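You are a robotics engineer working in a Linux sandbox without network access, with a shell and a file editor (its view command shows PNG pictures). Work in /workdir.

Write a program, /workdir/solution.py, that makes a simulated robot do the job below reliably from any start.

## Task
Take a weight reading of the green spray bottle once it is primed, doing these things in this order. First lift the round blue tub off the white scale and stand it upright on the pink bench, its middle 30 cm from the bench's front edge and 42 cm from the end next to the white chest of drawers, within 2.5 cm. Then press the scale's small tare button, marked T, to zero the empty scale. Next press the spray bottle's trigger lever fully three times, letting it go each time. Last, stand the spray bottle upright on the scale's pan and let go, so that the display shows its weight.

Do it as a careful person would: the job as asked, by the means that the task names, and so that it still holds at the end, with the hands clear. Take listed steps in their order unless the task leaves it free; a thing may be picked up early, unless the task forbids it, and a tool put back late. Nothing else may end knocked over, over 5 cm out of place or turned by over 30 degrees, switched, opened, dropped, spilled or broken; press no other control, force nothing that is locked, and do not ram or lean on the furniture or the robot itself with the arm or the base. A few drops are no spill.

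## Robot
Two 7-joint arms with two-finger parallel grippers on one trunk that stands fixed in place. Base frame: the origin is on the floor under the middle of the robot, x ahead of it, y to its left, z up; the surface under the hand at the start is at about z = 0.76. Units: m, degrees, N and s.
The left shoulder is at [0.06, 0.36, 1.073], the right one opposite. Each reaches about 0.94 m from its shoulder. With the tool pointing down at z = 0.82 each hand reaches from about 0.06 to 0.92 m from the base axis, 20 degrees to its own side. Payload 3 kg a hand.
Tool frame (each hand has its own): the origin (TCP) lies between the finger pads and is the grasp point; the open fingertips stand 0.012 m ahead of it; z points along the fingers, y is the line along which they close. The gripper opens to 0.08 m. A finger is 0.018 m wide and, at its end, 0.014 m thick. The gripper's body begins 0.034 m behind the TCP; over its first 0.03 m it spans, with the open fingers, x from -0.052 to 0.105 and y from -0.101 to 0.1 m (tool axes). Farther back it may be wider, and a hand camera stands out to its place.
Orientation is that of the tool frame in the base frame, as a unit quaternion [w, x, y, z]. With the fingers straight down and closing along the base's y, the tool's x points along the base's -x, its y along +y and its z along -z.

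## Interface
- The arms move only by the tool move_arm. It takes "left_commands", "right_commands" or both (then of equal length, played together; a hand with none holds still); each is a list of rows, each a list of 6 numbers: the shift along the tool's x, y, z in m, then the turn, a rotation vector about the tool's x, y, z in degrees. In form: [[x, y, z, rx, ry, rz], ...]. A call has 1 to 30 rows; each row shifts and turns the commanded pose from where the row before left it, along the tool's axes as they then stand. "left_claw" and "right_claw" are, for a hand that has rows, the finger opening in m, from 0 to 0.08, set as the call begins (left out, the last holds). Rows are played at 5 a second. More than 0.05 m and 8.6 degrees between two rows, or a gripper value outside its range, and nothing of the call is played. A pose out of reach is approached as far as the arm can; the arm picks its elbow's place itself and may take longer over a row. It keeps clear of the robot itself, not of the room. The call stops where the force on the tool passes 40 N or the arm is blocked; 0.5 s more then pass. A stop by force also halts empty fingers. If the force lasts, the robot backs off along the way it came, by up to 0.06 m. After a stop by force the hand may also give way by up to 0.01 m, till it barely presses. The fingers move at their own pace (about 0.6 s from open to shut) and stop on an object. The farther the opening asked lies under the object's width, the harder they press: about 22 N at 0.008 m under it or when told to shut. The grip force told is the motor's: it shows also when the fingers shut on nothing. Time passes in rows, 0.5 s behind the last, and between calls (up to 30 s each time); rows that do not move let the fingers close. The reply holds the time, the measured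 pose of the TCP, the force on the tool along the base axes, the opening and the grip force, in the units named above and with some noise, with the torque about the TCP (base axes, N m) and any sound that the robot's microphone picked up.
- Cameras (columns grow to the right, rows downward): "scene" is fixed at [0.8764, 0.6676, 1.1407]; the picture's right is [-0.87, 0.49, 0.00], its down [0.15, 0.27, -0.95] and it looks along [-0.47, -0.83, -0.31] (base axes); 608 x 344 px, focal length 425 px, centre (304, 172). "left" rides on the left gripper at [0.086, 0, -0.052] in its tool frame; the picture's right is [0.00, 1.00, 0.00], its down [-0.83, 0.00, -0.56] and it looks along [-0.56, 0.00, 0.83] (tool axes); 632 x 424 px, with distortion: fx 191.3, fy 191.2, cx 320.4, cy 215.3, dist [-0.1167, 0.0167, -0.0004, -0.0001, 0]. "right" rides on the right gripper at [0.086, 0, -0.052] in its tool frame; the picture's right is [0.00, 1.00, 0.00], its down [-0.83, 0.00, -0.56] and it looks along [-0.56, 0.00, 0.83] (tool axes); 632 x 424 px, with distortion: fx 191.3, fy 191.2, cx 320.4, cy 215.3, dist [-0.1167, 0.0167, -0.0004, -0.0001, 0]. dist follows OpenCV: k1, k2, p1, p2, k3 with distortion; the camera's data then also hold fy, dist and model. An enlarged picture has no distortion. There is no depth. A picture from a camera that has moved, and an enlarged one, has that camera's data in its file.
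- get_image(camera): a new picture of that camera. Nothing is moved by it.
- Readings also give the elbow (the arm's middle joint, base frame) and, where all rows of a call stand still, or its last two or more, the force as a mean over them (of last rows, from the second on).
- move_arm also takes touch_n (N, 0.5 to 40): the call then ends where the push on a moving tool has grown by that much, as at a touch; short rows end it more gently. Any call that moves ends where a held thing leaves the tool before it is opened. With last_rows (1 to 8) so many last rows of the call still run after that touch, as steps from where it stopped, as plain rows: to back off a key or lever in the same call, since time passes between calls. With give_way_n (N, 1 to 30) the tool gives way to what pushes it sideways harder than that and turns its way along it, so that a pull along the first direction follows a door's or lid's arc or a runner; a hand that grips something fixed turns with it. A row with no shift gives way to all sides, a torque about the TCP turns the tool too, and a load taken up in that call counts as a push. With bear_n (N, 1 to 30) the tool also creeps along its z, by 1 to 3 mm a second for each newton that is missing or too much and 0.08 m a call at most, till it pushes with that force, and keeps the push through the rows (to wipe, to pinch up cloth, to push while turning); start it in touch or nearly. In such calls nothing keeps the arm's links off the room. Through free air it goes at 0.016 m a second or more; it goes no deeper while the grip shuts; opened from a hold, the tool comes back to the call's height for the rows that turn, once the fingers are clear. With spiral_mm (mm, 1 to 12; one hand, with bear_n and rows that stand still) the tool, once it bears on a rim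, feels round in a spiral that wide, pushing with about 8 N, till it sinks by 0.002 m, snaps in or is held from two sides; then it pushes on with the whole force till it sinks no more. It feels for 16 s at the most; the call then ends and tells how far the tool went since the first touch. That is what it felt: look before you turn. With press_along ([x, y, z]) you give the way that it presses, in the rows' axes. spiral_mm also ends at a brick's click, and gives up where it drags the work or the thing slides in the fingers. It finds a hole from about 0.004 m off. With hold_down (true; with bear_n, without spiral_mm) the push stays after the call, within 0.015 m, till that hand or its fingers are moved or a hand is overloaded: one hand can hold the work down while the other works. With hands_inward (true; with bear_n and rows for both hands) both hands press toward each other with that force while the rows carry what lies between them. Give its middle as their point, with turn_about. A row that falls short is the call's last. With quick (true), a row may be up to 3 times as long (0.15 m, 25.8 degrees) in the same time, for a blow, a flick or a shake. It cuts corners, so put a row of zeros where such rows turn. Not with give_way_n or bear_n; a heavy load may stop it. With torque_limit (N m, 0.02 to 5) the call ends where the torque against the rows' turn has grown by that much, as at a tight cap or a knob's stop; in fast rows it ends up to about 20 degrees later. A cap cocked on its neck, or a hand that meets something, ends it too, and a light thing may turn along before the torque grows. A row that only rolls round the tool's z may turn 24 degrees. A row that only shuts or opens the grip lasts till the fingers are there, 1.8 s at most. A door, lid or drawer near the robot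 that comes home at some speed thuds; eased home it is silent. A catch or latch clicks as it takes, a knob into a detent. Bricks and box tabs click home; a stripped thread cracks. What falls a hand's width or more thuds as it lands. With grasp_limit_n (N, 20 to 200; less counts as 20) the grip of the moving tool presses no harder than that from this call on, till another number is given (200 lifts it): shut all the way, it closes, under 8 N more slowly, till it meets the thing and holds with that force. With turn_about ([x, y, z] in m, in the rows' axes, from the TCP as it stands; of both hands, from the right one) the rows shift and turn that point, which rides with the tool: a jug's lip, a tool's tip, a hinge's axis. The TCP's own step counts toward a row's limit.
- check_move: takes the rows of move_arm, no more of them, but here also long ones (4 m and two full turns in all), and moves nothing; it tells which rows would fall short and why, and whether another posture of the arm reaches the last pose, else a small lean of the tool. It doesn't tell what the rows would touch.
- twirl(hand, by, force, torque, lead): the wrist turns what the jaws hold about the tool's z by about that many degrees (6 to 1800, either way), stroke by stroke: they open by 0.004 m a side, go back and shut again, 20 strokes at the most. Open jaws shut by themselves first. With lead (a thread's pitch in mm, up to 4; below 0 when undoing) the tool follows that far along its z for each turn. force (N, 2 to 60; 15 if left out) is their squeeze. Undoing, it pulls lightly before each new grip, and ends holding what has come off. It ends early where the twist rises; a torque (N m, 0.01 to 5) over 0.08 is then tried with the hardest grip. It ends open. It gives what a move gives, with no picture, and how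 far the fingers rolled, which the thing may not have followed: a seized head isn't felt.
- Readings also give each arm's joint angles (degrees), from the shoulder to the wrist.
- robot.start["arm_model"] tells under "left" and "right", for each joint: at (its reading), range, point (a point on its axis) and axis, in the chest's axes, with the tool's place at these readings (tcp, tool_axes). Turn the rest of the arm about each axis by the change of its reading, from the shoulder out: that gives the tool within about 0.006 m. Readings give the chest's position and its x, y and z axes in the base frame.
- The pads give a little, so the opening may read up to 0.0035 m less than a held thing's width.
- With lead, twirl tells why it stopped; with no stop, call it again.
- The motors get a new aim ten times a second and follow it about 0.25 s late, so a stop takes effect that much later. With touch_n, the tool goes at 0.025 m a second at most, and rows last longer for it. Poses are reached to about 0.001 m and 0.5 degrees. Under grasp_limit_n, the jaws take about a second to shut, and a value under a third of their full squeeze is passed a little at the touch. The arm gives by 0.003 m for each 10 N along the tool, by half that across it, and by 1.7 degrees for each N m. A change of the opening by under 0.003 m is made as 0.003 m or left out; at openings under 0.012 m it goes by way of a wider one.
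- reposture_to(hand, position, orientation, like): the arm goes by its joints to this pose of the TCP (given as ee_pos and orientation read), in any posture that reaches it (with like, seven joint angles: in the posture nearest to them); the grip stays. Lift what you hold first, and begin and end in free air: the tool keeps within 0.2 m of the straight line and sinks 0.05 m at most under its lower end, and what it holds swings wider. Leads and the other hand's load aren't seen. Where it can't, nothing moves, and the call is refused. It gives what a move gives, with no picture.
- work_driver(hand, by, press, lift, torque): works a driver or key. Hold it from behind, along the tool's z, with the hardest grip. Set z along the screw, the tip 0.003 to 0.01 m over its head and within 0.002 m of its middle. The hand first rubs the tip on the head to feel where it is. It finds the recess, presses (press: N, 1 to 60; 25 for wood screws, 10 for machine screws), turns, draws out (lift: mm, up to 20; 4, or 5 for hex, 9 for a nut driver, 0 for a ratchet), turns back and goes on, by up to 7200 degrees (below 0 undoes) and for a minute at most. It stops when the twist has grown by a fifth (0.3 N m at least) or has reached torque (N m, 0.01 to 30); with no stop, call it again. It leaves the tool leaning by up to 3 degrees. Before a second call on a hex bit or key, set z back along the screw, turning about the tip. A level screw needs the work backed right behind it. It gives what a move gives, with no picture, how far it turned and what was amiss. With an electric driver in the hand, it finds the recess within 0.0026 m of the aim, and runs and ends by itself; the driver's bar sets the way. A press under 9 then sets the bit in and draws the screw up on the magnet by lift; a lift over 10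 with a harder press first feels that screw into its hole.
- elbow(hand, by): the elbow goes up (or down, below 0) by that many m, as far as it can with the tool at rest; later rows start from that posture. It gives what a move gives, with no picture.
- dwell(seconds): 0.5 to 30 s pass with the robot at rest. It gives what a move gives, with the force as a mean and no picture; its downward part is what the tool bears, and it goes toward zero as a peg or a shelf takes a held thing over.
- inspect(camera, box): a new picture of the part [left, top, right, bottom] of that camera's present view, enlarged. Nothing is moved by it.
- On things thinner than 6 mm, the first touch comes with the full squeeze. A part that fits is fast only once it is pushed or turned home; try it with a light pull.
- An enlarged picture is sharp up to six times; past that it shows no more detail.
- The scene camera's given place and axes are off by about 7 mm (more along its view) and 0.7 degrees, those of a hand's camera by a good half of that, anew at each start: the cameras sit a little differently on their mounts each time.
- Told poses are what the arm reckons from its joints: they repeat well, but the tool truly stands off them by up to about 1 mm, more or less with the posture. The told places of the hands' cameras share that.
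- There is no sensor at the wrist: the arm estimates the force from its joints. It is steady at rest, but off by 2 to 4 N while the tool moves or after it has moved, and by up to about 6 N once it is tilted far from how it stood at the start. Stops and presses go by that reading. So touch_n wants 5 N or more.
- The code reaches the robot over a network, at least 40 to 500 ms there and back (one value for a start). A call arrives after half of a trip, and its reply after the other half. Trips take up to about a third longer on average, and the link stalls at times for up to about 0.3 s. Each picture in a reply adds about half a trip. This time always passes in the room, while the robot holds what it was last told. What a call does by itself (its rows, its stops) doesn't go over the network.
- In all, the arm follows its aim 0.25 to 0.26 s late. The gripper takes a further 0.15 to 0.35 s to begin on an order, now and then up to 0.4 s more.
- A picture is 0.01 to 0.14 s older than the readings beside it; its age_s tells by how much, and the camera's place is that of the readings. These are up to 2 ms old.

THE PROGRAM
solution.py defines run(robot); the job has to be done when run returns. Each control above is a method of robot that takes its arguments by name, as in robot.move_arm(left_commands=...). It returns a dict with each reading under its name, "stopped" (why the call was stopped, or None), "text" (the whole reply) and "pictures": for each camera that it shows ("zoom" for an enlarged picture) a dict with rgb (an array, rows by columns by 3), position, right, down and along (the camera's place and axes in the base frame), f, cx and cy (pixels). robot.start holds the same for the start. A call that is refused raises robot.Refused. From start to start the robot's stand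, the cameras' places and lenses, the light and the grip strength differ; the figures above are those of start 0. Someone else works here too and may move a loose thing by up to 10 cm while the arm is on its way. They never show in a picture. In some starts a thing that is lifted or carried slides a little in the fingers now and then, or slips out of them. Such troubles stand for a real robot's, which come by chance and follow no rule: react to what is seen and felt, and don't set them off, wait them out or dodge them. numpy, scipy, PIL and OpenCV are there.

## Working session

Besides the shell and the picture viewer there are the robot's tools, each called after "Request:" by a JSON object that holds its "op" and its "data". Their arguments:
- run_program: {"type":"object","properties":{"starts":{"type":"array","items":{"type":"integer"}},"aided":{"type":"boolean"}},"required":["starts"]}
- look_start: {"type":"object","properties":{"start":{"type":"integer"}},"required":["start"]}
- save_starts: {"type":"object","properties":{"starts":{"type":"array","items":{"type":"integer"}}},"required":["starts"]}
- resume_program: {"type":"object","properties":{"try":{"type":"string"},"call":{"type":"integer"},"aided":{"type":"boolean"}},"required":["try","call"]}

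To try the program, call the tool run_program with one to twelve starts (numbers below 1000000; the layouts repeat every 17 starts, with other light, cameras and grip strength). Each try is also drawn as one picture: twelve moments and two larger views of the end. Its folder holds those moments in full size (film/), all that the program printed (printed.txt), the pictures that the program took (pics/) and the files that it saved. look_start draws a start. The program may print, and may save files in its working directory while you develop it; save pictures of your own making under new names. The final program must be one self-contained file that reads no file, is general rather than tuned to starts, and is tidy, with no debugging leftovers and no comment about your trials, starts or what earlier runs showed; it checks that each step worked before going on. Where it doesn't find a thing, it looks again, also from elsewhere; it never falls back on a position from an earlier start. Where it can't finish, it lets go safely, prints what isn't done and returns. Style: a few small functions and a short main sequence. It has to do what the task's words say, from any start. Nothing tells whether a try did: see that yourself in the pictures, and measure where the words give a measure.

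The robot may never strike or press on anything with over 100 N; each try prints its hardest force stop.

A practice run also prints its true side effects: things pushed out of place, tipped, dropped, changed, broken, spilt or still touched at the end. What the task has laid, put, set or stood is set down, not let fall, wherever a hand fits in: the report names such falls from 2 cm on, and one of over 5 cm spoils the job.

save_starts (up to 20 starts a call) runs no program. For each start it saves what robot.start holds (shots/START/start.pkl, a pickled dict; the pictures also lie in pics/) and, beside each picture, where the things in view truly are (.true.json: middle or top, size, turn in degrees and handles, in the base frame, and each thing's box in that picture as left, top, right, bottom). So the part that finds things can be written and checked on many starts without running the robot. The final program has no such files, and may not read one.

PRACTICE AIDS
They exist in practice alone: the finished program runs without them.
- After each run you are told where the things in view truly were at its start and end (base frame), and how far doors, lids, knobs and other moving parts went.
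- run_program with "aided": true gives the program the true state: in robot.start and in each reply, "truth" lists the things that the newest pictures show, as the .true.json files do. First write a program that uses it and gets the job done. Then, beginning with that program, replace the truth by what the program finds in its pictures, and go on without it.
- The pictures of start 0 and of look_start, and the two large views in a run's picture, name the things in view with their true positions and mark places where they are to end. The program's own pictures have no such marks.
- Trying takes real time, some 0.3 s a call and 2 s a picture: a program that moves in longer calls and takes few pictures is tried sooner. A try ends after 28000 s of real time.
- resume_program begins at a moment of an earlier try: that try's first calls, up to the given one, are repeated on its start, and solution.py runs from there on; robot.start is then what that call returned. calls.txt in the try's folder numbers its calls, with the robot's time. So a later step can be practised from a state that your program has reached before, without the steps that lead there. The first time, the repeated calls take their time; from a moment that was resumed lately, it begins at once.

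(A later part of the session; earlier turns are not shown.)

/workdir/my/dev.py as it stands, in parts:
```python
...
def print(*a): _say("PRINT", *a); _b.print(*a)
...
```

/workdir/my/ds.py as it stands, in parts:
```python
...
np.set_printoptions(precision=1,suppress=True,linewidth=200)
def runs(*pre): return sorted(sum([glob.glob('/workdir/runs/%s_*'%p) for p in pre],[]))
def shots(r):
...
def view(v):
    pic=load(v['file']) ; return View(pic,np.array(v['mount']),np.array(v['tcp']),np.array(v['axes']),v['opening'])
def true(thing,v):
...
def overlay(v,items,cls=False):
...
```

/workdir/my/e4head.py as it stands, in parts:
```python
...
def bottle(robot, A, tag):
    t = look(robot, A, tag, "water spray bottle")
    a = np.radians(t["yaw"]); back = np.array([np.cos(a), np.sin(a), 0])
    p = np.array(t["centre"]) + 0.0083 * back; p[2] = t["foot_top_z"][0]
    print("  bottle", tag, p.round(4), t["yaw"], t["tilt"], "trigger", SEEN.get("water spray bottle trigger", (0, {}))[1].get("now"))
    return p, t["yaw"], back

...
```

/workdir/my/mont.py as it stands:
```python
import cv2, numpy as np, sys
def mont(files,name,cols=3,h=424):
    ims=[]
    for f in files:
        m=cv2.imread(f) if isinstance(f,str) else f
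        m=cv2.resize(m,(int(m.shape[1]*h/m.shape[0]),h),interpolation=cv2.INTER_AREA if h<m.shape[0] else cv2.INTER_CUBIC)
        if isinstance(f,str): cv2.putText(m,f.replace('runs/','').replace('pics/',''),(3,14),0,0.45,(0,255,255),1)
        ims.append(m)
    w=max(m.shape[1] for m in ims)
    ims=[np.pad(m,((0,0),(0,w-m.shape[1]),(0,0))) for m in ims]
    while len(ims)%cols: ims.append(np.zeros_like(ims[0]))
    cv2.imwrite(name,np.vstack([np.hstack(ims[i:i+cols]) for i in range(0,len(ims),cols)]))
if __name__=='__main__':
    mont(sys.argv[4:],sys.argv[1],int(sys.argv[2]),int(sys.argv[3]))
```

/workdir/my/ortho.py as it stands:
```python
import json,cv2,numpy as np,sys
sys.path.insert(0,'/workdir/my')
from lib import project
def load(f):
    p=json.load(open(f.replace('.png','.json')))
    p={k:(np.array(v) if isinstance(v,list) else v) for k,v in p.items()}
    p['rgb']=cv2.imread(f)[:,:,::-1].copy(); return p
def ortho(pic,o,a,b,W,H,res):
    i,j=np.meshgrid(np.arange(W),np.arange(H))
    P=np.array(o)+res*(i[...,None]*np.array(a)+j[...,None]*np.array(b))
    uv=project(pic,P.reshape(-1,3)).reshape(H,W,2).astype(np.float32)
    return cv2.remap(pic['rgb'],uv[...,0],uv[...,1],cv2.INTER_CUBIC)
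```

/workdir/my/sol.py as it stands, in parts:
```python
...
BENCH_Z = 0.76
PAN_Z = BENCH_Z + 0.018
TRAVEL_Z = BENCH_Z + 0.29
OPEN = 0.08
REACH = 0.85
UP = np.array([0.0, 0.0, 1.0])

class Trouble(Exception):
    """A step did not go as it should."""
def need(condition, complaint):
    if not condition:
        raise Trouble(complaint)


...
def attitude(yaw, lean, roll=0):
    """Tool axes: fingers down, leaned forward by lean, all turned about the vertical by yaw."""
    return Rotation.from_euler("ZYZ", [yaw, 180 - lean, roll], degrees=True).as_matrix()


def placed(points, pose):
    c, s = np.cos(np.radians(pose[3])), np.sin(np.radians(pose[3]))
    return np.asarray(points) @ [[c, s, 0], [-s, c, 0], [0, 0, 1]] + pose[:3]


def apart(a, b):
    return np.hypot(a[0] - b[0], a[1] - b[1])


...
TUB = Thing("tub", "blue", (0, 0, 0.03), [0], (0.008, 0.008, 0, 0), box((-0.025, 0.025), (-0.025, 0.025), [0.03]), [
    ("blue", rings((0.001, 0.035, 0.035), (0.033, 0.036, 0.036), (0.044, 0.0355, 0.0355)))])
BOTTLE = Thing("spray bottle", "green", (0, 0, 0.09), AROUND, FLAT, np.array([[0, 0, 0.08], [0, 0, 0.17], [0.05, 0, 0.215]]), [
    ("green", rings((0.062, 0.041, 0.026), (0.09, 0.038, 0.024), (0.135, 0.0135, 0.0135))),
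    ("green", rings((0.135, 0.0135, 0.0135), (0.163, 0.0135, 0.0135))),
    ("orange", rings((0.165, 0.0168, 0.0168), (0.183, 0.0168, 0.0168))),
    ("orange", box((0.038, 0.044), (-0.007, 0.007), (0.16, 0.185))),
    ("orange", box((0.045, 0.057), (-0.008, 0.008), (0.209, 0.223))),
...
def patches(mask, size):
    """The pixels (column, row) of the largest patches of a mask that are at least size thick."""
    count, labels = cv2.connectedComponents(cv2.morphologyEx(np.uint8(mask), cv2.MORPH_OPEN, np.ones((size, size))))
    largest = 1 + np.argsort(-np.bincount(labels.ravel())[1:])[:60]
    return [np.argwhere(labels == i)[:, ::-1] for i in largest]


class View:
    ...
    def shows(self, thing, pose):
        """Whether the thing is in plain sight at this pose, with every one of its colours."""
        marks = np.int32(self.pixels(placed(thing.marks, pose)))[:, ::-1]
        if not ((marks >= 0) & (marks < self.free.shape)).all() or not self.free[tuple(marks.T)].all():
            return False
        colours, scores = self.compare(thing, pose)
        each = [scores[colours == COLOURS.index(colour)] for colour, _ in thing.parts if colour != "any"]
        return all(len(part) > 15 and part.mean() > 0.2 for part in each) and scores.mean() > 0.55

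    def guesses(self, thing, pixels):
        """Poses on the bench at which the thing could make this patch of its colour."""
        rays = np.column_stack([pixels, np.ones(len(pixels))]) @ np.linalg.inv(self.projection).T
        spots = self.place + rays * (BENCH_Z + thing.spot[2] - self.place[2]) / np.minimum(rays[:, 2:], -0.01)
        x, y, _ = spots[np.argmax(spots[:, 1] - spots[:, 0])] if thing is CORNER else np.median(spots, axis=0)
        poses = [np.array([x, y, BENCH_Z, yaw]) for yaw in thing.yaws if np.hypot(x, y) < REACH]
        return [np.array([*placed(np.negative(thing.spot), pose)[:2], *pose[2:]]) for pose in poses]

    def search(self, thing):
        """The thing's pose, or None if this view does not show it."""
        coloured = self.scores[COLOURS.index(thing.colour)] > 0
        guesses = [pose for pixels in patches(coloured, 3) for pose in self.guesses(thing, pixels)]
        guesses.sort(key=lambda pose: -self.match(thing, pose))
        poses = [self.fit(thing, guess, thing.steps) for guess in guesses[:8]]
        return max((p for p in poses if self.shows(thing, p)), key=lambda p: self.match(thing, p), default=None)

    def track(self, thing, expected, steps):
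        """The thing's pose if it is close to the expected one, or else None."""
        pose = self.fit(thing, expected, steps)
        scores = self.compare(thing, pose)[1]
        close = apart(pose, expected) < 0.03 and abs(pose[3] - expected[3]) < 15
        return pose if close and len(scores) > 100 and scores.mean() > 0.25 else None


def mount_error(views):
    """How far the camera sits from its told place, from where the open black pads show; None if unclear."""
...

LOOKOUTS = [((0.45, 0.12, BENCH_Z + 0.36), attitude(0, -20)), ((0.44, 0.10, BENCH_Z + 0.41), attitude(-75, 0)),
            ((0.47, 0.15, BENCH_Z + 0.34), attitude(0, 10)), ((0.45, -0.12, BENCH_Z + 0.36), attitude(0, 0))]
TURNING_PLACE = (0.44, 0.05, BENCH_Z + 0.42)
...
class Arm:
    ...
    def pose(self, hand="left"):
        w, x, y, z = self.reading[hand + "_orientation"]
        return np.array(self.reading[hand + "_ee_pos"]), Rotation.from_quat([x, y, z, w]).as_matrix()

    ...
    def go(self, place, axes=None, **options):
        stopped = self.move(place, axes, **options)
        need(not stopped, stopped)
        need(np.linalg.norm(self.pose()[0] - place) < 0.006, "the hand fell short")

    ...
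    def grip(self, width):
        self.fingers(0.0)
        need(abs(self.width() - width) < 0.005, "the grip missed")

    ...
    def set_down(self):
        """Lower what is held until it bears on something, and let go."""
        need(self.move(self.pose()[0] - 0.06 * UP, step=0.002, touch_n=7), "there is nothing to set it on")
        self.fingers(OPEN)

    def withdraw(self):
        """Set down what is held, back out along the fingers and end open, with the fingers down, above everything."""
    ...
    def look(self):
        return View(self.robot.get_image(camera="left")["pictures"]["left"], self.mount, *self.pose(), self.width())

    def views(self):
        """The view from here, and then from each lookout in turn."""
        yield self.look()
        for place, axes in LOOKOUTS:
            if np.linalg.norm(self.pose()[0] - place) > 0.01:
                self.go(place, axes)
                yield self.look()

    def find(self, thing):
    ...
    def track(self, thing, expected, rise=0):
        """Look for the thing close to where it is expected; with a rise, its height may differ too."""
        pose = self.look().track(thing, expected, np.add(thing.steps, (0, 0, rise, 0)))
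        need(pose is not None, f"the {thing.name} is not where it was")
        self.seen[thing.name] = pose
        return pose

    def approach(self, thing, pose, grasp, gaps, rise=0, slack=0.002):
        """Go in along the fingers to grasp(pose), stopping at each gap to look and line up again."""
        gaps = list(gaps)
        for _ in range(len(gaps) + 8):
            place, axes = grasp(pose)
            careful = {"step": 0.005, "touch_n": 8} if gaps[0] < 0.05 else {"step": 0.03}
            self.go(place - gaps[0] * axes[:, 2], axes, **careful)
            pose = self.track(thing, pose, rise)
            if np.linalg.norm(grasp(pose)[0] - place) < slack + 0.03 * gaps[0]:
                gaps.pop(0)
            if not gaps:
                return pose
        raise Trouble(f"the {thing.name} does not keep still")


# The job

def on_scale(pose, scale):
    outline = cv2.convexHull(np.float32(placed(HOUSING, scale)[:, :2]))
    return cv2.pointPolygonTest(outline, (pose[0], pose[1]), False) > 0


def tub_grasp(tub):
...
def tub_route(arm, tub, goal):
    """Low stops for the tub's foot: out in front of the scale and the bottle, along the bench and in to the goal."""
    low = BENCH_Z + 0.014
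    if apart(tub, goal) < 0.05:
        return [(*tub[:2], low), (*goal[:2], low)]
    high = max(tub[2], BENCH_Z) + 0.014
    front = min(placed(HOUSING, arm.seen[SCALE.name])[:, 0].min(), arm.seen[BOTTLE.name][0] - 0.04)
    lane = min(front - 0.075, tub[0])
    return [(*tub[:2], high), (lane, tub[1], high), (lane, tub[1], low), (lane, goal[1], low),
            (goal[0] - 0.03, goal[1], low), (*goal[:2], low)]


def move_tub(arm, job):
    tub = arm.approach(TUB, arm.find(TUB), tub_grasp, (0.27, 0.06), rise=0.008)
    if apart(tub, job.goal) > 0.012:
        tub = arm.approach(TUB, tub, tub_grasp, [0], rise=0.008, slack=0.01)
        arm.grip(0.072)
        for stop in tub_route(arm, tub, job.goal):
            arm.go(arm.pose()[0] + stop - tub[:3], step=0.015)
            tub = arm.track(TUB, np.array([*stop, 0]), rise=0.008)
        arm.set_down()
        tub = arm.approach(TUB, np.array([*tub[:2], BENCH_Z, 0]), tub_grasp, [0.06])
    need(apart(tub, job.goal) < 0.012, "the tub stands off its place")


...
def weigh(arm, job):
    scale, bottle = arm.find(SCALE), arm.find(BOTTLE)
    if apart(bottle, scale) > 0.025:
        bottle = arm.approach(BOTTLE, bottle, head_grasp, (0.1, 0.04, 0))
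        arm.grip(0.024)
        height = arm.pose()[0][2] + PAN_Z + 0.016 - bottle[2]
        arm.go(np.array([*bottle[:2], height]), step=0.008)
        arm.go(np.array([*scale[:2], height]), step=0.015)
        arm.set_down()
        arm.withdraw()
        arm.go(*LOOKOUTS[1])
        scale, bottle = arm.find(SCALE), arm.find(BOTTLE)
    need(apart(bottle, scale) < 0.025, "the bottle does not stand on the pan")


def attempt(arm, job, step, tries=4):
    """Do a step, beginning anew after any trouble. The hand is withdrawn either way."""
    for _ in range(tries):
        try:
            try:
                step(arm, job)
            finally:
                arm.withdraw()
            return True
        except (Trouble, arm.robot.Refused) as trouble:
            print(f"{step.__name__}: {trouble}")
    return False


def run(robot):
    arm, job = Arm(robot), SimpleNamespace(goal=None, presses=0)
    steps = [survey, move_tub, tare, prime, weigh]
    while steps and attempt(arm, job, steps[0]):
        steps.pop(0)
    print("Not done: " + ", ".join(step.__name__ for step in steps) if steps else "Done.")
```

View /workdir/m.png

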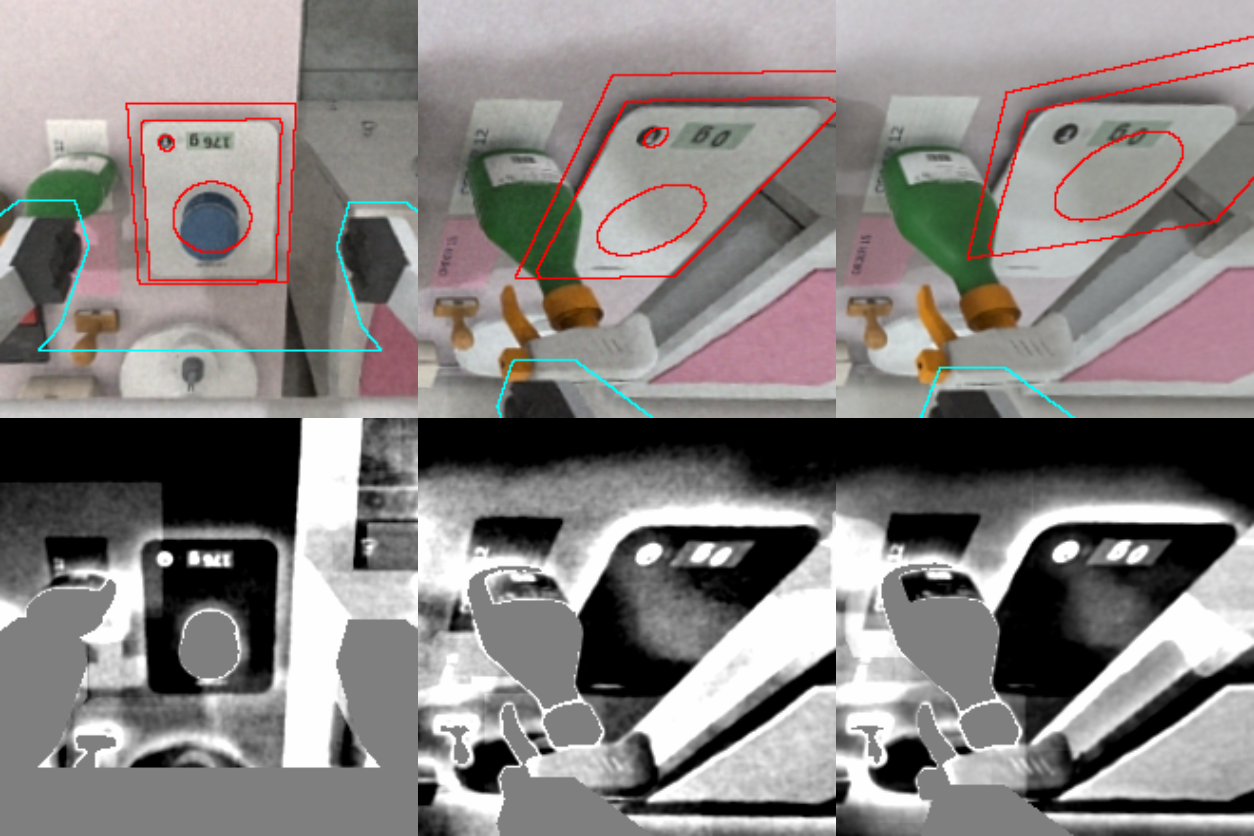

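```bash
cd /workdir && python3 - <<'E'
s=open('my/sol.py').read()
def rep(a,b):
    global s
    assert s.count(a)==1,a
    s=s.replace(a,b)
rep("patches(coloured, 3)","patches(coloured, 2)")
rep('''        """Poses on the bench at which the thing could make this patch of its colour."""''','''        """Poses on the bench, steeply below the camera, at which the thing could make this patch of its colour."""''')
rep('''        poses = [np.array([x, y, BENCH_Z, yaw]) for yaw in thing.yaws if np.hypot(x, y) < REACH]
        return [np.array([*placed(np.negative(thing.spot), pose)[:2], *pose[2:]]) for pose in poses]
''','''        poses = [np.array([*placed(np.negative(thing.spot), (x, y, 0, yaw))[:2], BENCH_Z, yaw]) for yaw in thing.yaws]
        return [pose for pose in poses if apart(pose, self.place) < 0.9 * (self.place[2] - BENCH_Z)]
''')
rep("REACH = 0.85\n","")
open('my/sol.py','w').write(s)
E
cd my; time python3 t2.py sca,spr,tub,ben
```

```text
bench survey 1.12 0 1 17/17 max [5.9 6.  0.  0.8] t 1.3 qmin [87. 89. 89.] []
scale survey 1.12 0 1 17/17 max [5.7 4.3 0.  0.5] t 0.8 qmin [82. 59. 65. 84.] []
scale tare 1.05 0 0 0/2 max [nan nan nan nan] t 0.7 qmin [85. 44.  9. 64.] []
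scale tare 1.05 0 1 4/15 max [ 48.2 118.1   0.   90.2] t 0.7 qmin [47. 27. 40. 55.] [('s/019_start0', 38), ('s/019_start1', 40), ('s/019_start2', 38)]
scale tare 1.12 0 1 17/17 max [6.1 3.9 0.  0.8] t 0.7 qmin [88. 55. 76. 87.] []
scale weigh 1.12 0 1 5/5 max [6.2 2.4 0.  0.4] t 0.7 qmin [90. 47. 76. 87.] []
scale weigh 1.12 1 1 20/20 max [5.9 5.  0.  0.8] t 0.7 qmin [78. 59. 66. 77.] []
scale weigh 1.17 1 1 20/20 max [7.  5.  0.  1.5] t 0.7 qmin [52. 44. 79. 65.] []
scale weigh 1.18 0 0 0/3 max [nan nan nan nan] t 0.7 qmin [93. 59. 74. 91.] []
scale weigh 1.18 0 1 14/14 max [7.4 5.1 0.  1. ] t 0.7 qmin [40. 53. 80. 59.] []
spray prime 1.05 0 1 17/17 max [3.  7.1 0.  1.9] t 0.6 qmin [90. 27. 80.] []
spray survey 1.12 0 0 0/10 max [nan nan nan nan] t 0.6 qmin [82. nan 78.] []
spray survey 1.12 0 1 7/7 max [3.1 3.4 0.  1.2] t 0.6 qmin [81. 68. 79.] []
spray survey 1.17 0 1 10/10 max [3.5 4.1 0.  1.1] t 0.6 qmin [84. 46. 74.] []
spray tare 1.12 0 0 0/10 max [nan nan nan nan] t 0.6 qmin [82. nan 78.] []
spray tare 1.12 0 1 7/7 max [3.4 3.8 0.  1.5] t 0.6 qmin [83. 64. 79.] []
spray tare 1.17 0 1 10/10 max [2.5 3.9 0.  1.6] t 0.6 qmin [84. 47. 76.] []
spray weigh 1.12 0 0 0/5 max [nan nan nan nan] t 0.6 qmin [81. 68. 78.] []
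spray weigh 1.12 1 0 1/3 max [1.8 0.6 0.  3.5] t 0.6 qmin [87. 64. 81.] []
spray weigh 1.12 1 1 17/17 max [2.9 2.4 0.  4.9] t 0.6 qmin [84. 66. 79.] []
spray weigh 1.17 0 1 5/5 max [1.7 2.3 0.  1.8] t 0.6 qmin [82. 47. 76.] []
spray weigh 1.17 1 1 4/4 max [1.2 1.3 0.  3.1] t 0.5 qmin [85. 56. 77.] []
spray weigh 1.18 0 1 12/12 max [1.8 4.3 0.  1.4] t 0.6 qmin [83. 30. 72.] []
tub move_tub 1.12 0 1 7/7 max [5.1 3.9 0.  0. ] t 0.0 qmin [81. 81.] []
tub move_tub 1.17 0 1 10/10 max [5.9 2.7 0.  0. ] t 0.0 qmin [88. 88.] []
real	1m34.482s
user	3m2.384s
sys	0m0.933s
```

```bash
cd /workdir && python3 - <<'E'
s=open('my/sol.py').read()
def rep(a,b):
    global s
    assert s.count(a)==1,a
    s=s.replace(a,b)
rep("and scores.mean() > 0.55","and scores.mean() > 0.68")
rep('''LOOKOUTS = [((0.45, 0.12, BENCH_Z + 0.36), attitude(0, -20)), ((0.44, 0.10, BENCH_Z + 0.41), attitude(-75, 0)),
''','''LOOKOUTS = [((0.44, 0.10, BENCH_Z + 0.41), attitude(-75, 0)), ((0.45, 0.12, BENCH_Z + 0.36), attitude(0, -20)),
''')
rep('''        """The view from here, and then from each lookout in turn."""
        yield self.look()
        for place, axes in LOOKOUTS:
            if np.linalg.norm(self.pose()[0] - place) > 0.01:
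                self.go(place, axes)
                yield self.look()
''','''        """The view from each lookout in turn, first from the one where the hand may already be."""
        for place, axes in sorted(LOOKOUTS, key=lambda lookout: apart(self.pose()[0], lookout[0]) > 0.005):
            self.go(place, axes)
            yield self.look()
''')
rep('def approach(self, thing, pose, grasp, gaps, rise=0, slack=0.002):','def approach(self, thing, pose, grasp, gaps, rise=0):')
rep('< slack + 0.03 * gaps[0]:','< 0.002 + 0.03 * gaps[0]:')
rep('''        raise Trouble(f"the {thing.name} does not keep still")
''','''        raise Trouble(f"the {thing.name} does not keep still")

    def carry(self, thing, pose, stops):
        """Take the gripped thing's foot through the stops, checking at each that it has not slid, and set it down."""
        hold = self.pose()[0] - pose[:3]
        for stop in stops:
            self.go(stop + hold, step=0.015)
            need(apart(self.track(thing, np.array([*stop, pose[3]])), stop) < 0.008, f"the {thing.name} slid in the fingers")
        self.set_down()
''')
rep('''    low = BENCH_Z + 0.014
    if apart(tub, goal) < 0.05:
        return [(*tub[:2], low), (*goal[:2], low)]
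    high = max(tub[2], BENCH_Z) + 0.014
''','''    low, high = BENCH_Z + CLEARANCE, max(tub[2], BENCH_Z) + CLEARANCE
    if apart(tub, goal) < 0.05:
        return [(*tub[:2], low), (*goal[:2], low)]
''')
rep('''    return [(*tub[:2], high), (lane, tub[1], high), (lane, tub[1], low), (lane, goal[1], low),
            (goal[0] - 0.03, goal[1], low), (*goal[:2], low)]
''','''    along = [(lane, y, low) for y in np.linspace(tub[1], goal[1], 4)]
    return [(*tub[:2], high), (lane, tub[1], high), *along, (*goal[:2], low)]
''')
rep('''        tub = arm.approach(TUB, tub, tub_grasp, [0], rise=0.008, slack=0.01)
        arm.grip(0.072)
        for stop in tub_route(arm, tub, job.goal):
            arm.go(arm.pose()[0] + stop - tub[:3], step=0.015)
            tub = arm.track(TUB, np.array([*stop, 0]), rise=0.008)
        arm.set_down()
        tub = arm.approach(TUB, np.array([*tub[:2], BENCH_Z, 0]), tub_grasp, [0.06])
''','''        tub = arm.approach(TUB, tub, tub_grasp, [0])
        arm.grip(0.072)
        arm.carry(TUB, tub, tub_route(arm, tub, job.goal))
        tub = arm.approach(TUB, np.array([*job.goal, 0]), tub_grasp, [0.06])
''')
rep('''        height = arm.pose()[0][2] + PAN_Z + 0.016 - bottle[2]
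        arm.go(np.array([*bottle[:2], height]), step=0.008)
        arm.go(np.array([*scale[:2], height]), step=0.015)
        arm.set_down()
        arm.withdraw()
        arm.go(*LOOKOUTS[1])
''','''        arm.carry(BOTTLE, bottle, [(*pose[:2], PAN_Z + CLEARANCE) for pose in (bottle, scale)])
        arm.withdraw()
''')
rep('''def attempt(arm, job, step, tries=4):''','''def recheck_tub(arm, job):
    if apart(arm.find(TUB), job.goal) > 0.02:
        move_tub(arm, job)


def attempt(arm, job, step, tries=6):''')
rep("steps = [survey, move_tub, tare, prime, weigh]","steps = [survey, move_tub, tare, prime, weigh, recheck_tub]")
rep("OPEN = 0.08\n","CLEARANCE = 0.014\nOPEN = 0.08\n")
open('my/sol.py','w').write(s)
E
cat my/sol.py my/dev.py > solution.py
cd my && python3 - <<'E'
from ds import *
for r in runs('018','019','020'):
    S=shots(r); held=[v for v in S if v['tag']==('move_tub','track','tub') and v['opening']<0.075]
    o=[]
    hold=np.array(held[0]['tcp'])-true(TUB,held[0])[:3]
    for v in held:
        V=view(v); ex=np.array([*(np.array(v['tcp'])-hold),0]); p=V.track(TUB,ex,TUB.steps); t=true(TUB,v)
        o.append('%s/%d'%('N' if p is None else round(apart(p,ex)*1000),np.linalg.norm(t-ex)*1000))
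    print(r[-12:],*o)
E
```

```text
s/018_start5 3/0 3/0 3/0 11/13 11/13 11/13
s/019_start0 1/0 1/0 1/0 0/0 0/0 1/0
s/019_start1 1/0 2/2 2/1 1/1 2/1 2/1
s/019_start2 1/0 0/1 1/1 1/0 1/1 1/0
s/019_start3 2/0 2/1 3/0 2/0 2/0 3/1
s/019_start4 1/0 1/0 2/0 2/1 1/0 1/0
s/019_start6 2/0 2/1 1/1 2/1 2/1 2/0
/020_start10 1/0 1/1 1/0 1/0 1/1 1/1
/020_start11 0/0 1/1 1/1 1/0 1/1 1/1
/020_start12 2/0 2/0 2/0 2/0 2/0 2/0
/020_start13 1/0 1/1 1/1 1/1 3/2 1/1
/020_start14 2/0 2/0 1/1 N/19 N/20 N/20
/020_start15 2/0 1/0 2/0 2/0 1/0 2/0
/020_start16 1/0 2/1 1/0 1/2 1/0 1/1
s/020_start7 2/0 2/1 2/0 2/1 2/1 1/0
s/020_start8 2/0 2/1 2/1 11/13 N/28 N/29
s/020_start9 2/0 2/1 1/0 N/21 N/21 N/21
```

Request:
{"op": "run_program", "data": {"starts": [8,9,14,1], "aided": true}}

```text
start 8: the program ran to its end; ended at 72 s after 66 calls; force stops 0; side effects: none; picture: runs/021_start8/film.png
truly, at the start (base frame, m): hair mask tub middle [0.578, 0.16, 0.799], turned 90.0 degrees; packing bench top [0.7, -0.48, 0.76], turned 90.0 degrees; kitchen scale tare button middle [0.474, 0.105, 0.779], slid to -0.0 (shut 0.0, open 0.002); water spray bottle trigger middle [0.52, -0.039, 0.941], turned to -0.0 degrees (shut 0.0, open 20.0); water spray bottle middle [0.52, -0.009, 0.873], turned 90.0 degrees; kitchen scale pan top [0.578, 0.16, 0.778], turned -90.0 degrees; olive handbag flap middle [0.568, -0.22, 0.888], turned to -0.0 degrees (shut 0.0, open 150.0); olive handbag middle [0.59, -0.22, 0.83], turned -90.0 degrees; hair mask tub lid middle [0.578, 0.16, 0.817], turned 90.0 degrees; desk fan vanes middle [0.829, 0.13, 1.025], turned to -0.0 degrees (shut 0.0, open 180.0); index card middle [0.515, -0.01, 0.76], turned 180.0 degrees; kitchen scale middle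 [0.56, 0.16, 0.769], turned -90.0 degrees; index card middle [0.65, -0.01, 0.76], turned -180.0 degrees; hand cream pot lid middle [0.695, -0.35, 0.796], turned -90.0 degrees; ink pad middle [0.755, -0.14, 0.768], turned -90.0 degrees; rubber stamp middle [0.75, -0.005, 0.799], turned -90.0 degrees
truly, at the end (base frame, m): hair mask tub middle [0.578, 0.16, 0.799], turned 90.0 degrees; packing bench top [0.7, -0.48, 0.76], turned 90.0 degrees; kitchen scale tare button middle [0.474, 0.105, 0.779], slid to -0.0 (shut 0.0, open 0.002); water spray bottle trigger middle [0.52, -0.039, 0.941], turned to -0.0 degrees (shut 0.0, open 20.0); water spray bottle middle [0.52, -0.009, 0.873], turned 90.0 degrees; kitchen scale pan top [0.578, 0.16, 0.778], turned -90.0 degrees; hair mask tub lid middle [0.578, 0.16, 0.817], turned 90.0 degrees; kitchen scale middle [0.56, 0.16, 0.769], turned -90.0 degrees; desk fan vanes middle [0.829, 0.13, 1.025], turned to -0.0 degrees (shut 0.0, open 180.0); nude eyeshadow palette lid middle [0.56, -0.54, 0.771], turned to -0.0 degrees (shut 0.0, open 120.0); index card middle [0.515, -0.01, 0.76], turned 180.0 degrees; nude eyeshadow palette middle [0.56, -0.54, 0.764], turned -98.0 degrees; highlighter box middle [0.54, -0.43, 0.764], turned -48.0 degrees; olive handbag flap middle [0.568, -0.22, 0.888], turned to -0.0 degrees (shut 0.0, open 150.0); index card middle [0.65, -0.01, 0.76], turned -180.0 degrees; binder clip lever middle [0.624, -0.431, 0.768], turned to -0.0 degrees (shut 0.0, open 41.0)
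truly, parts that move: kitchen scale tare button slides from 0 (shut) to 2 (open) mm: -0 at the start, -0 to -0 on the way, -0 at the end; water spray bottle trigger turns from 0 (shut) to 20 (open) degrees: -0 at the start, -0 to -0 on the way, -0 at the end; olive handbag flap turns from 0 (shut) to 150 (open) degrees: -0 at the start, -0 to -0 on the way, -0 at the end; desk fan vanes turns from 0 (shut) to 180 (open) degrees: -0 at the start, -0 to -0 on the way, -0 at the end; nude eyeshadow palette lid turns from 0 (shut) to 120 (open) degrees: -0 at the start, -0 to -0 on the way, -0 at the end; desk fan speed dial turns from 0 (shut) to 120 (open) degrees: 0 at the start, 0 to 0 on the way, 0 at the end; binder clip lever turns from 0 (shut) to 41 (open) degrees: -0 at the start, -0 to -0 on the way, -0 at the end
survey: the finger pads do not show clearly
survey: the finger pads do not show clearly
survey: the finger pads do not show clearly
survey: the finger pads do not show clearly
survey: the finger pads do not show clearly
survey: the finger pads do not show clearly
Not done: survey, move_tub, tare, prime, weigh, recheck_tub

start 9: the program ran to its end; ended at 83 s after 66 calls; force stops 0; side effects: none; picture: runs/021_start9/film.png
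truly, at the start (base frame, m): hair mask tub middle [0.628, 0.21, 0.799], turned 90.0 degrees; packing bench top [0.75, -0.43, 0.76], turned 90.0 degrees; kitchen scale tare button middle [0.524, 0.155, 0.779], slid to -0.0 (shut 0.0, open 0.002); water spray bottle trigger middle [0.57, 0.011, 0.941], turned to -0.0 degrees (shut 0.0, open 20.0); water spray bottle middle [0.57, 0.042, 0.873], turned 90.0 degrees; kitchen scale pan top [0.628, 0.21, 0.778], turned -90.0 degrees; olive handbag flap middle [0.618, -0.17, 0.888], turned to -0.0 degrees (shut 0.0, open 150.0); olive handbag middle [0.64, -0.17, 0.83], turned -90.0 degrees; hair mask tub lid middle [0.628, 0.21, 0.817], turned 90.0 degrees; kitchen scale middle [0.61, 0.21, 0.769], turned -90.0 degrees; highlighter box middle [0.59, -0.38, 0.764], turned -48.0 degrees; index card middle [0.565, 0.04, 0.76], turned -180.0 degrees; binder clip lever middle [0.674, -0.381, 0.768], turned to -0.0 degrees (shut 0.0, open 41.0); ink pad middle [0.805, -0.09, 0.768], turned -90.0 degrees; index card middle [0.7, 0.04, 0.76], turned -180.0 degrees; nail polish bottle cap middle [0.825, -0.334, 0.797], turned -90.0 degrees
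truly, at the end (base frame, m): hair mask tub middle [0.628, 0.21, 0.799], turned 90.0 degrees; packing bench top [0.75, -0.43, 0.76], turned 90.0 degrees; kitchen scale tare button middle [0.524, 0.155, 0.779], slid to -0.0 (shut 0.0, open 0.002); water spray bottle trigger middle [0.57, 0.011, 0.941], turned to -0.0 degrees (shut 0.0, open 20.0); water spray bottle middle [0.57, 0.042, 0.873], turned 90.0 degrees; kitchen scale pan top [0.628, 0.21, 0.778], turned -90.0 degrees; hair mask tub lid middle [0.628, 0.21, 0.817], turned 90.0 degrees; kitchen scale middle [0.61, 0.21, 0.769], turned -90.0 degrees; index card middle [0.565, 0.04, 0.76], turned -180.0 degrees; nude eyeshadow palette lid middle [0.61, -0.49, 0.771], turned to -0.0 degrees (shut 0.0, open 120.0); nude eyeshadow palette middle [0.61, -0.49, 0.764], turned -98.0 degrees; makeup brush middle [0.52, -0.74, 0.776], turned 94.0 degrees; olive handbag flap middle [0.618, -0.17, 0.888], turned to -0.0 degrees (shut 0.0, open 150.0); desk fan vanes middle [0.879, 0.18, 1.025], turned to -0.0 degrees (shut 0.0, open 180.0); highlighter box middle [0.59, -0.38, 0.764], turned -48.0 degrees; index card middle [0.7, 0.04, 0.76], turned -180.0 degrees
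truly, parts that move: kitchen scale tare button slides from 0 (shut) to 2 (open) mm: -0 at the start, -0 to -0 on the way, -0 at the end; water spray bottle trigger turns from 0 (shut) to 20 (open) degrees: -0 at the start, -0 to -0 on the way, -0 at the end; olive handbag flap turns from 0 (shut) to 150 (open) degrees: -0 at the start, -0 to -0 on the way, -0 at the end; binder clip lever turns from 0 (shut) to 41 (open) degrees: -0 at the start, -0 to -0 on the way, -0 at the end; nude eyeshadow palette lid turns from 0 (shut) to 120 (open) degrees: -0 at the start, -0 to -0 on the way, -0 at the end; desk fan vanes turns from 0 (shut) to 180 (open) degrees: -0 at the start, -0 to -0 on the way, -0 at the end
survey: the finger pads do not show clearly
survey: the finger pads do not show clearly
survey: the finger pads do not show clearly
survey: the finger pads do not show clearly
survey: the finger pads do not show clearly
survey: the finger pads do not show clearly
Not done: survey, move_tub, tare, prime, weigh, recheck_tub

start 14: the program ran to its end; ended at 182 s after 151 calls; force stops 0; side effects: none; picture: runs/021_start14/film.png
truly, at the start (base frame, m): hair mask tub middle [0.628, 0.11, 0.799], turned 90.0 degrees; packing bench top [0.75, -0.53, 0.76], turned 90.0 degrees; kitchen scale tare button middle [0.524, 0.055, 0.779], slid to -0.0 (shut 0.0, open 0.002); water spray bottle trigger middle [0.57, -0.089, 0.941], turned to -0.0 degrees (shut 0.0, open 20.0); water spray bottle middle [0.57, -0.058, 0.873], turned 90.0 degrees; kitchen scale pan top [0.628, 0.11, 0.778], turned -90.0 degrees; olive handbag flap middle [0.618, -0.27, 0.888], turned to -0.0 degrees (shut 0.0, open 150.0); olive handbag middle [0.64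, -0.27, 0.83], turned -90.0 degrees; hand cream pot lid middle [0.745, -0.4, 0.796], turned -90.0 degrees; hair mask tub lid middle [0.628, 0.11, 0.817], turned 90.0 degrees; hand cream pot middle [0.745, -0.4, 0.779], turned -90.0 degrees; binder clip lever middle [0.674, -0.481, 0.768], turned to -0.0 degrees (shut 0.0, open 41.0); highlighter box middle [0.59, -0.48, 0.764], turned -48.0 degrees; nail polish bottle cap middle [0.825, -0.434, 0.797], turned -90.0 degrees; kitchen scale middle [0.61, 0.11, 0.769], turned -90.0 degrees; ink pad middle [0.805, -0.19, 0.768], turned -90.0 degrees
truly, at the end (base frame, m): hair mask tub middle [0.531, -0.197, 0.781], turned 90.0 degrees; packing bench top [0.75, -0.53, 0.76], turned 90.0 degrees; kitchen scale tare button middle [0.524, 0.055, 0.779], slid to -0.0 (shut 0.0, open 0.002); water spray bottle trigger middle [0.636, 0.07, 0.958], turned to -0.0 degrees (shut 0.0, open 20.0); water spray bottle middle [0.631, 0.1, 0.89], turned 100.0 degrees; kitchen scale pan top [0.628, 0.11, 0.778], turned -90.0 degrees; olive handbag flap middle [0.618, -0.27, 0.888], turned to -0.0 degrees (shut 0.0, open 150.0); highlighter box middle [0.59, -0.48, 0.764], turned -48.0 degrees; nude eyeshadow palette lid middle [0.61, -0.59, 0.771], turned to -0.0 degrees (shut 0.0, open 120.0); nude eyeshadow palette middle [0.61, -0.59, 0.764], turned -98.0 degrees; kitchen scale middle [0.61, 0.11, 0.769], turned -90.0 degrees; binder clip lever middle [0.674, -0.481, 0.768], turned to -0.0 degrees (shut 0.0, open 41.0); binder clip middle [0.675, -0.483, 0.764], turned -170.0 degrees
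truly, parts that move: kitchen scale tare button slides from 0 (shut) to 2 (open) mm: -0 at the start, -0 to 1.5 on the way, -0 at the end; water spray bottle trigger turns from 0 (shut) to 20 (open) degrees: -0 at the start, -0 to 20 on the way, -0 at the end; olive handbag flap turns from 0 (shut) to 150 (open) degrees: -0 at the start, -0 to -0 on the way, -0 at the end; binder clip lever turns from 0 (shut) to 41 (open) degrees: -0 at the start, -0 to -0 on the way, -0 at the end; desk fan vanes turns from 0 (shut) to 180 (open) degrees: -0 at the start, -0 to -0 on the way, -0 at the end; nude eyeshadow palette lid turns from 0 (shut) to 120 (open) degrees: -0 at the start, -0 to -0 on the way, -0 at the end; desk fan speed dial turns from 0 (shut) to 120 (open) degrees: 0 at the start, 0 to 0 on the way, 0 at the end
weigh: the spray bottle slid in the fingers
Done.

start 1: the program ran to its end; ended at 217 s after 155 calls; force stops 0; side effects: none; picture: runs/021_start1/film.png
truly, at the start (base frame, m): hair mask tub middle [0.628, 0.11, 0.799], turned 90.0 degrees; packing bench top [0.75, -0.53, 0.76], turned 90.0 degrees; kitchen scale tare button middle [0.524, 0.055, 0.779], slid to -0.0 (shut 0.0, open 0.002); water spray bottle trigger middle [0.57, -0.089, 0.941], turned to -0.0 degrees (shut 0.0, open 20.0); water spray bottle middle [0.57, -0.058, 0.873], turned 90.0 degrees; kitchen scale pan top [0.628, 0.11, 0.778], turned -90.0 degrees; olive handbag flap middle [0.618, -0.27, 0.888], turned to -0.0 degrees (shut 0.0, open 150.0); olive handbag middle [0.64, -0.27, 0.83], turned -90.0 degrees; hair mask tub lid middle [0.628, 0.11, 0.817], turned 90.0 degrees; kitchen scale middle [0.61, 0.11, 0.769], turned -90.0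 degrees; desk fan vanes middle [0.879, 0.08, 1.025], turned to -0.0 degrees (shut 0.0, open 180.0); index card middle [0.565, -0.06, 0.76], turned -180.0 degrees; hand cream pot lid middle [0.745, -0.4, 0.796], turned -90.0 degrees; highlighter box middle [0.59, -0.48, 0.764], turned -48.0 degrees; hand cream pot middle [0.745, -0.4, 0.779], turned -90.0 degrees; binder clip lever middle [0.674, -0.481, 0.768], turned to -0.0 degrees (shut 0.0, open 41.0)
truly, at the end (base frame, m): hair mask tub middle [0.528, -0.199, 0.781], turned 89.0 degrees; packing bench top [0.75, -0.53, 0.76], turned 90.0 degrees; kitchen scale tare button middle [0.524, 0.055, 0.779], slid to -0.0 (shut 0.0, open 0.002); water spray bottle trigger middle [0.622, 0.072, 0.958], turned to -0.0 degrees (shut 0.0, open 20.0); water spray bottle middle [0.626, 0.103, 0.89], turned 82.0 degrees; kitchen scale pan top [0.628, 0.11, 0.778], turned -90.0 degrees; olive handbag flap middle [0.618, -0.27, 0.888], turned to -0.0 degrees (shut 0.0, open 150.0); highlighter box middle [0.59, -0.48, 0.764], turned -48.0 degrees; nude eyeshadow palette lid middle [0.61, -0.59, 0.771], turned to -0.0 degrees (shut 0.0, open 120.0); nude eyeshadow palette middle [0.61, -0.59, 0.764], turned -98.0 degrees; kitchen scale middle [0.61, 0.11, 0.769], turned -90.0 degrees; binder clip lever middle [0.674, -0.481, 0.768], turned to -0.0 degrees (shut 0.0, open 41.0); binder clip middle [0.675, -0.483, 0.764], turned -170.0 degrees
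truly, parts that move: kitchen scale tare button slides from 0 (shut) to 2 (open) mm: -0 at the start, -0 to 1.5 on the way, -0 at the end; water spray bottle trigger turns from 0 (shut) to 20 (open) degrees: -0 at the start, -0 to 20 on the way, -0 at the end; olive handbag flap turns from 0 (shut) to 150 (open) degrees: -0 at the start, -0 to -0 on the way, -0 at the end; desk fan vanes turns from 0 (shut) to 180 (open) degrees: -0 at the start, -0 to -0 on the way, -0 at the end; binder clip lever turns from 0 (shut) to 41 (open) degrees: -0 at the start, -0 to -0 on the way, -0 at the end; nude eyeshadow palette lid turns from 0 (shut) to 120 (open) degrees: -0 at the start, -0 to -0 on the way, -0 at the end; desk fan speed dial turns from 0 (shut) to 120 (open) degrees: 0 at the start, 0 to 0 on the way, 0 at the end
move_tub: the tub slid in the fingers
Done.
```

```bash
cd /workdir && python3 my/summ.py 021
```

```text
== runs/021_start1
   PRINT move_tub: the tub slid in the fingers
   weigh TRUE water spray bottle [0.567, -0.063, 0.873] -> [0.565, -0.062, 0.905] yaw 82.0 tilt 0
   weigh TRUE water spray bottle [0.626, 0.103, 0.906] -> [0.626, 0.103, 0.89] yaw 82.0 tilt 0
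   scor[3,1,0,0] ssca[1,5,0,0] none[11:spr,69:sca,73:spr] sbot[10,5,18,2] stub[8,2,18,0] ttub[12,2,14,0] tbut[2,2,0,0] tbot[5,3,1,3]
== runs/021_start14
   weigh TRUE water spray bottle [0.568, -0.068, 0.873] -> [0.571, -0.069, 0.873] yaw 95.0 tilt 1
   PRINT weigh: the spray bottle slid in the fingers
   weigh TRUE water spray bottle [0.571, -0.069, 0.873] -> [0.572, -0.069, 0.873] yaw 95.0 tilt 0
   weigh TRUE water spray bottle [0.572, -0.069, 0.873] -> [0.574, -0.069, 0.904] yaw 100.0 tilt 0
   weigh TRUE water spray bottle [0.63, 0.101, 0.905] -> [0.631, 0.1, 0.89] yaw 100.0 tilt 0
   scor[3,0,0,1] ssca[3,2,0,1] none[11:spr] sbot[13,4,18,5] stub[11,5,18,0] ttub[3,1,4,0] tbut[0,2,0,0] tbot[2,16,32,7]
== runs/021_start8
   PRINT survey: the finger pads do not show clearly
   PRINT survey: the finger pads do not show clearly
   PRINT survey: the finger pads do not show clearly
   PRINT survey: the finger pads do not show clearly
   PRINT survey: the finger pads do not show clearly
   PRINT survey: the finger pads do not show clearly
   PRINT Not done: survey, move_tub, tare, prime, weigh, recheck_tub
   
== runs/021_start9
   PRINT survey: the finger pads do not show clearly
   PRINT survey: the finger pads do not show clearly
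   PRINT survey: the finger pads do not show clearly
   PRINT survey: the finger pads do not show clearly
   PRINT survey: the finger pads do not show clearly
   PRINT survey: the finger pads do not show clearly
   PRINT Not done: survey, move_tub, tare, prime, weigh, recheck_tub
   
```

```bash
cd /workdir/my && python3 - <<'E'
from ds import *
rows=[]
for r in ('021_start8','021_start9','020_start8'):
    S=shots('/workdir/runs/'+r)[:4 if r[2]=='1' else 2]; Vs=[view(v) for v in S]
    mx=np.max([v.rgb.mean(axis=2) for v in Vs],axis=0)
    dark=mx<0.5
    near=cv2.dilate(np.uint8(~Vs[0].free),np.ones((41,41)))>0
    print(r,[len(p) for p in patches(dark&near,5)[:4]],[np.round(np.median(load(v['file'])['rgb'][400:,150:480],axis=(0,1))) for v in S], mount_error(Vs))
    a=np.uint8(np.clip(mx*150,0,255)); b=np.uint8(dark&near)*255
    rows.append(np.hstack([overlay(Vs[0],[])[200:],cv2.merge([a,a,np.maximum(a,b//2)])[200:]]))
cv2.imwrite('/workdir/m.png',np.vstack(rows))
E
sed -n '/STEP weigh/,$p' ../runs/021_start14/log.txt | sed -E 's/ q \[[^]]*\]//; s/claw None //' | cut -c1-150 | sed -n '11,24p'
```

```text
021_start8 [1632, 1181] [array([137., 132., 125.]), array([173., 171., 167.]), array([131., 126., 121.]), array([120., 115., 110.])] None
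021_start9 [1117, 800] [array([120., 120., 117.]), array([156., 159., 162.]), array([100., 100.,  99.]), array([88., 86., 84.])] None
020_start8 [1746, 1654] [array([126., 122., 116.]), array([178., 176., 172.])] [-0.  0.  0.]
   111 track spray bottle [  0.5689  -0.0579   0.76   274.625 ] err [1.  1.8 0.  3.6] q 0.86
112 move t 138.8 [0.5688, -0.0578, 0.9617] w 0.0796 0.1 F [0.4, 1.0, 0.4] 
   113 track spray bottle [  0.5694  -0.0579   0.76   273.5   ] err [1.5 1.8 0.  2.5] q 0.83
114 move t 140.6 [0.5688, -0.0578, 0.9616] claw 0.0 w 0.024 33.8 F [0.8, 0.5, 0.9] 
115 move t 141.8 [0.5696, -0.0582, 0.9946] w 0.0238 34.1 F [1.9, 0.7, -0.2] 
    TRUE water spray bottle [0.568, -0.068, 0.873] -> [0.571, -0.069, 0.873] yaw 95.0 tilt 1
   116 track spray bottle [  0.5684  -0.0449   0.792  281.75  ] err [-1.9 15.8 32.   6.8] q 0.44
117 move t 143.3 [0.569, -0.058, 0.9947] w 0.0238 34.0 F [1.2, 1.6, -4.2] stopped in row 3 (left hand): the force on the tool changed by as much as wa
118 move t 144.7 [0.5694, -0.0583, 0.9952] claw 0.08 w 0.0801 0.1 F [0.6, 1.8, 0.9] 
119 move t 145.9 [0.5689, -0.058, 1.05] w 0.0801 0.1 F [-0.9, 2.0, 0.3] 
120 move t 146.7 [0.5689, -0.058, 1.0501] claw 0.08 w 0.0801 0.0 F [-0.9, 2.0, 0.5] 
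PRINT weigh: the spray bottle slid in the fingers
121 move t 148.5 [0.4398, 0.0999, 1.1694] w 0.0801 0.1 F [0.5, 1.3, 0.6] 
    TRUE water spray bottle [0.571, -0.069, 0.873] -> [0.572, -0.069, 0.873] yaw 95.0 tilt 0
```

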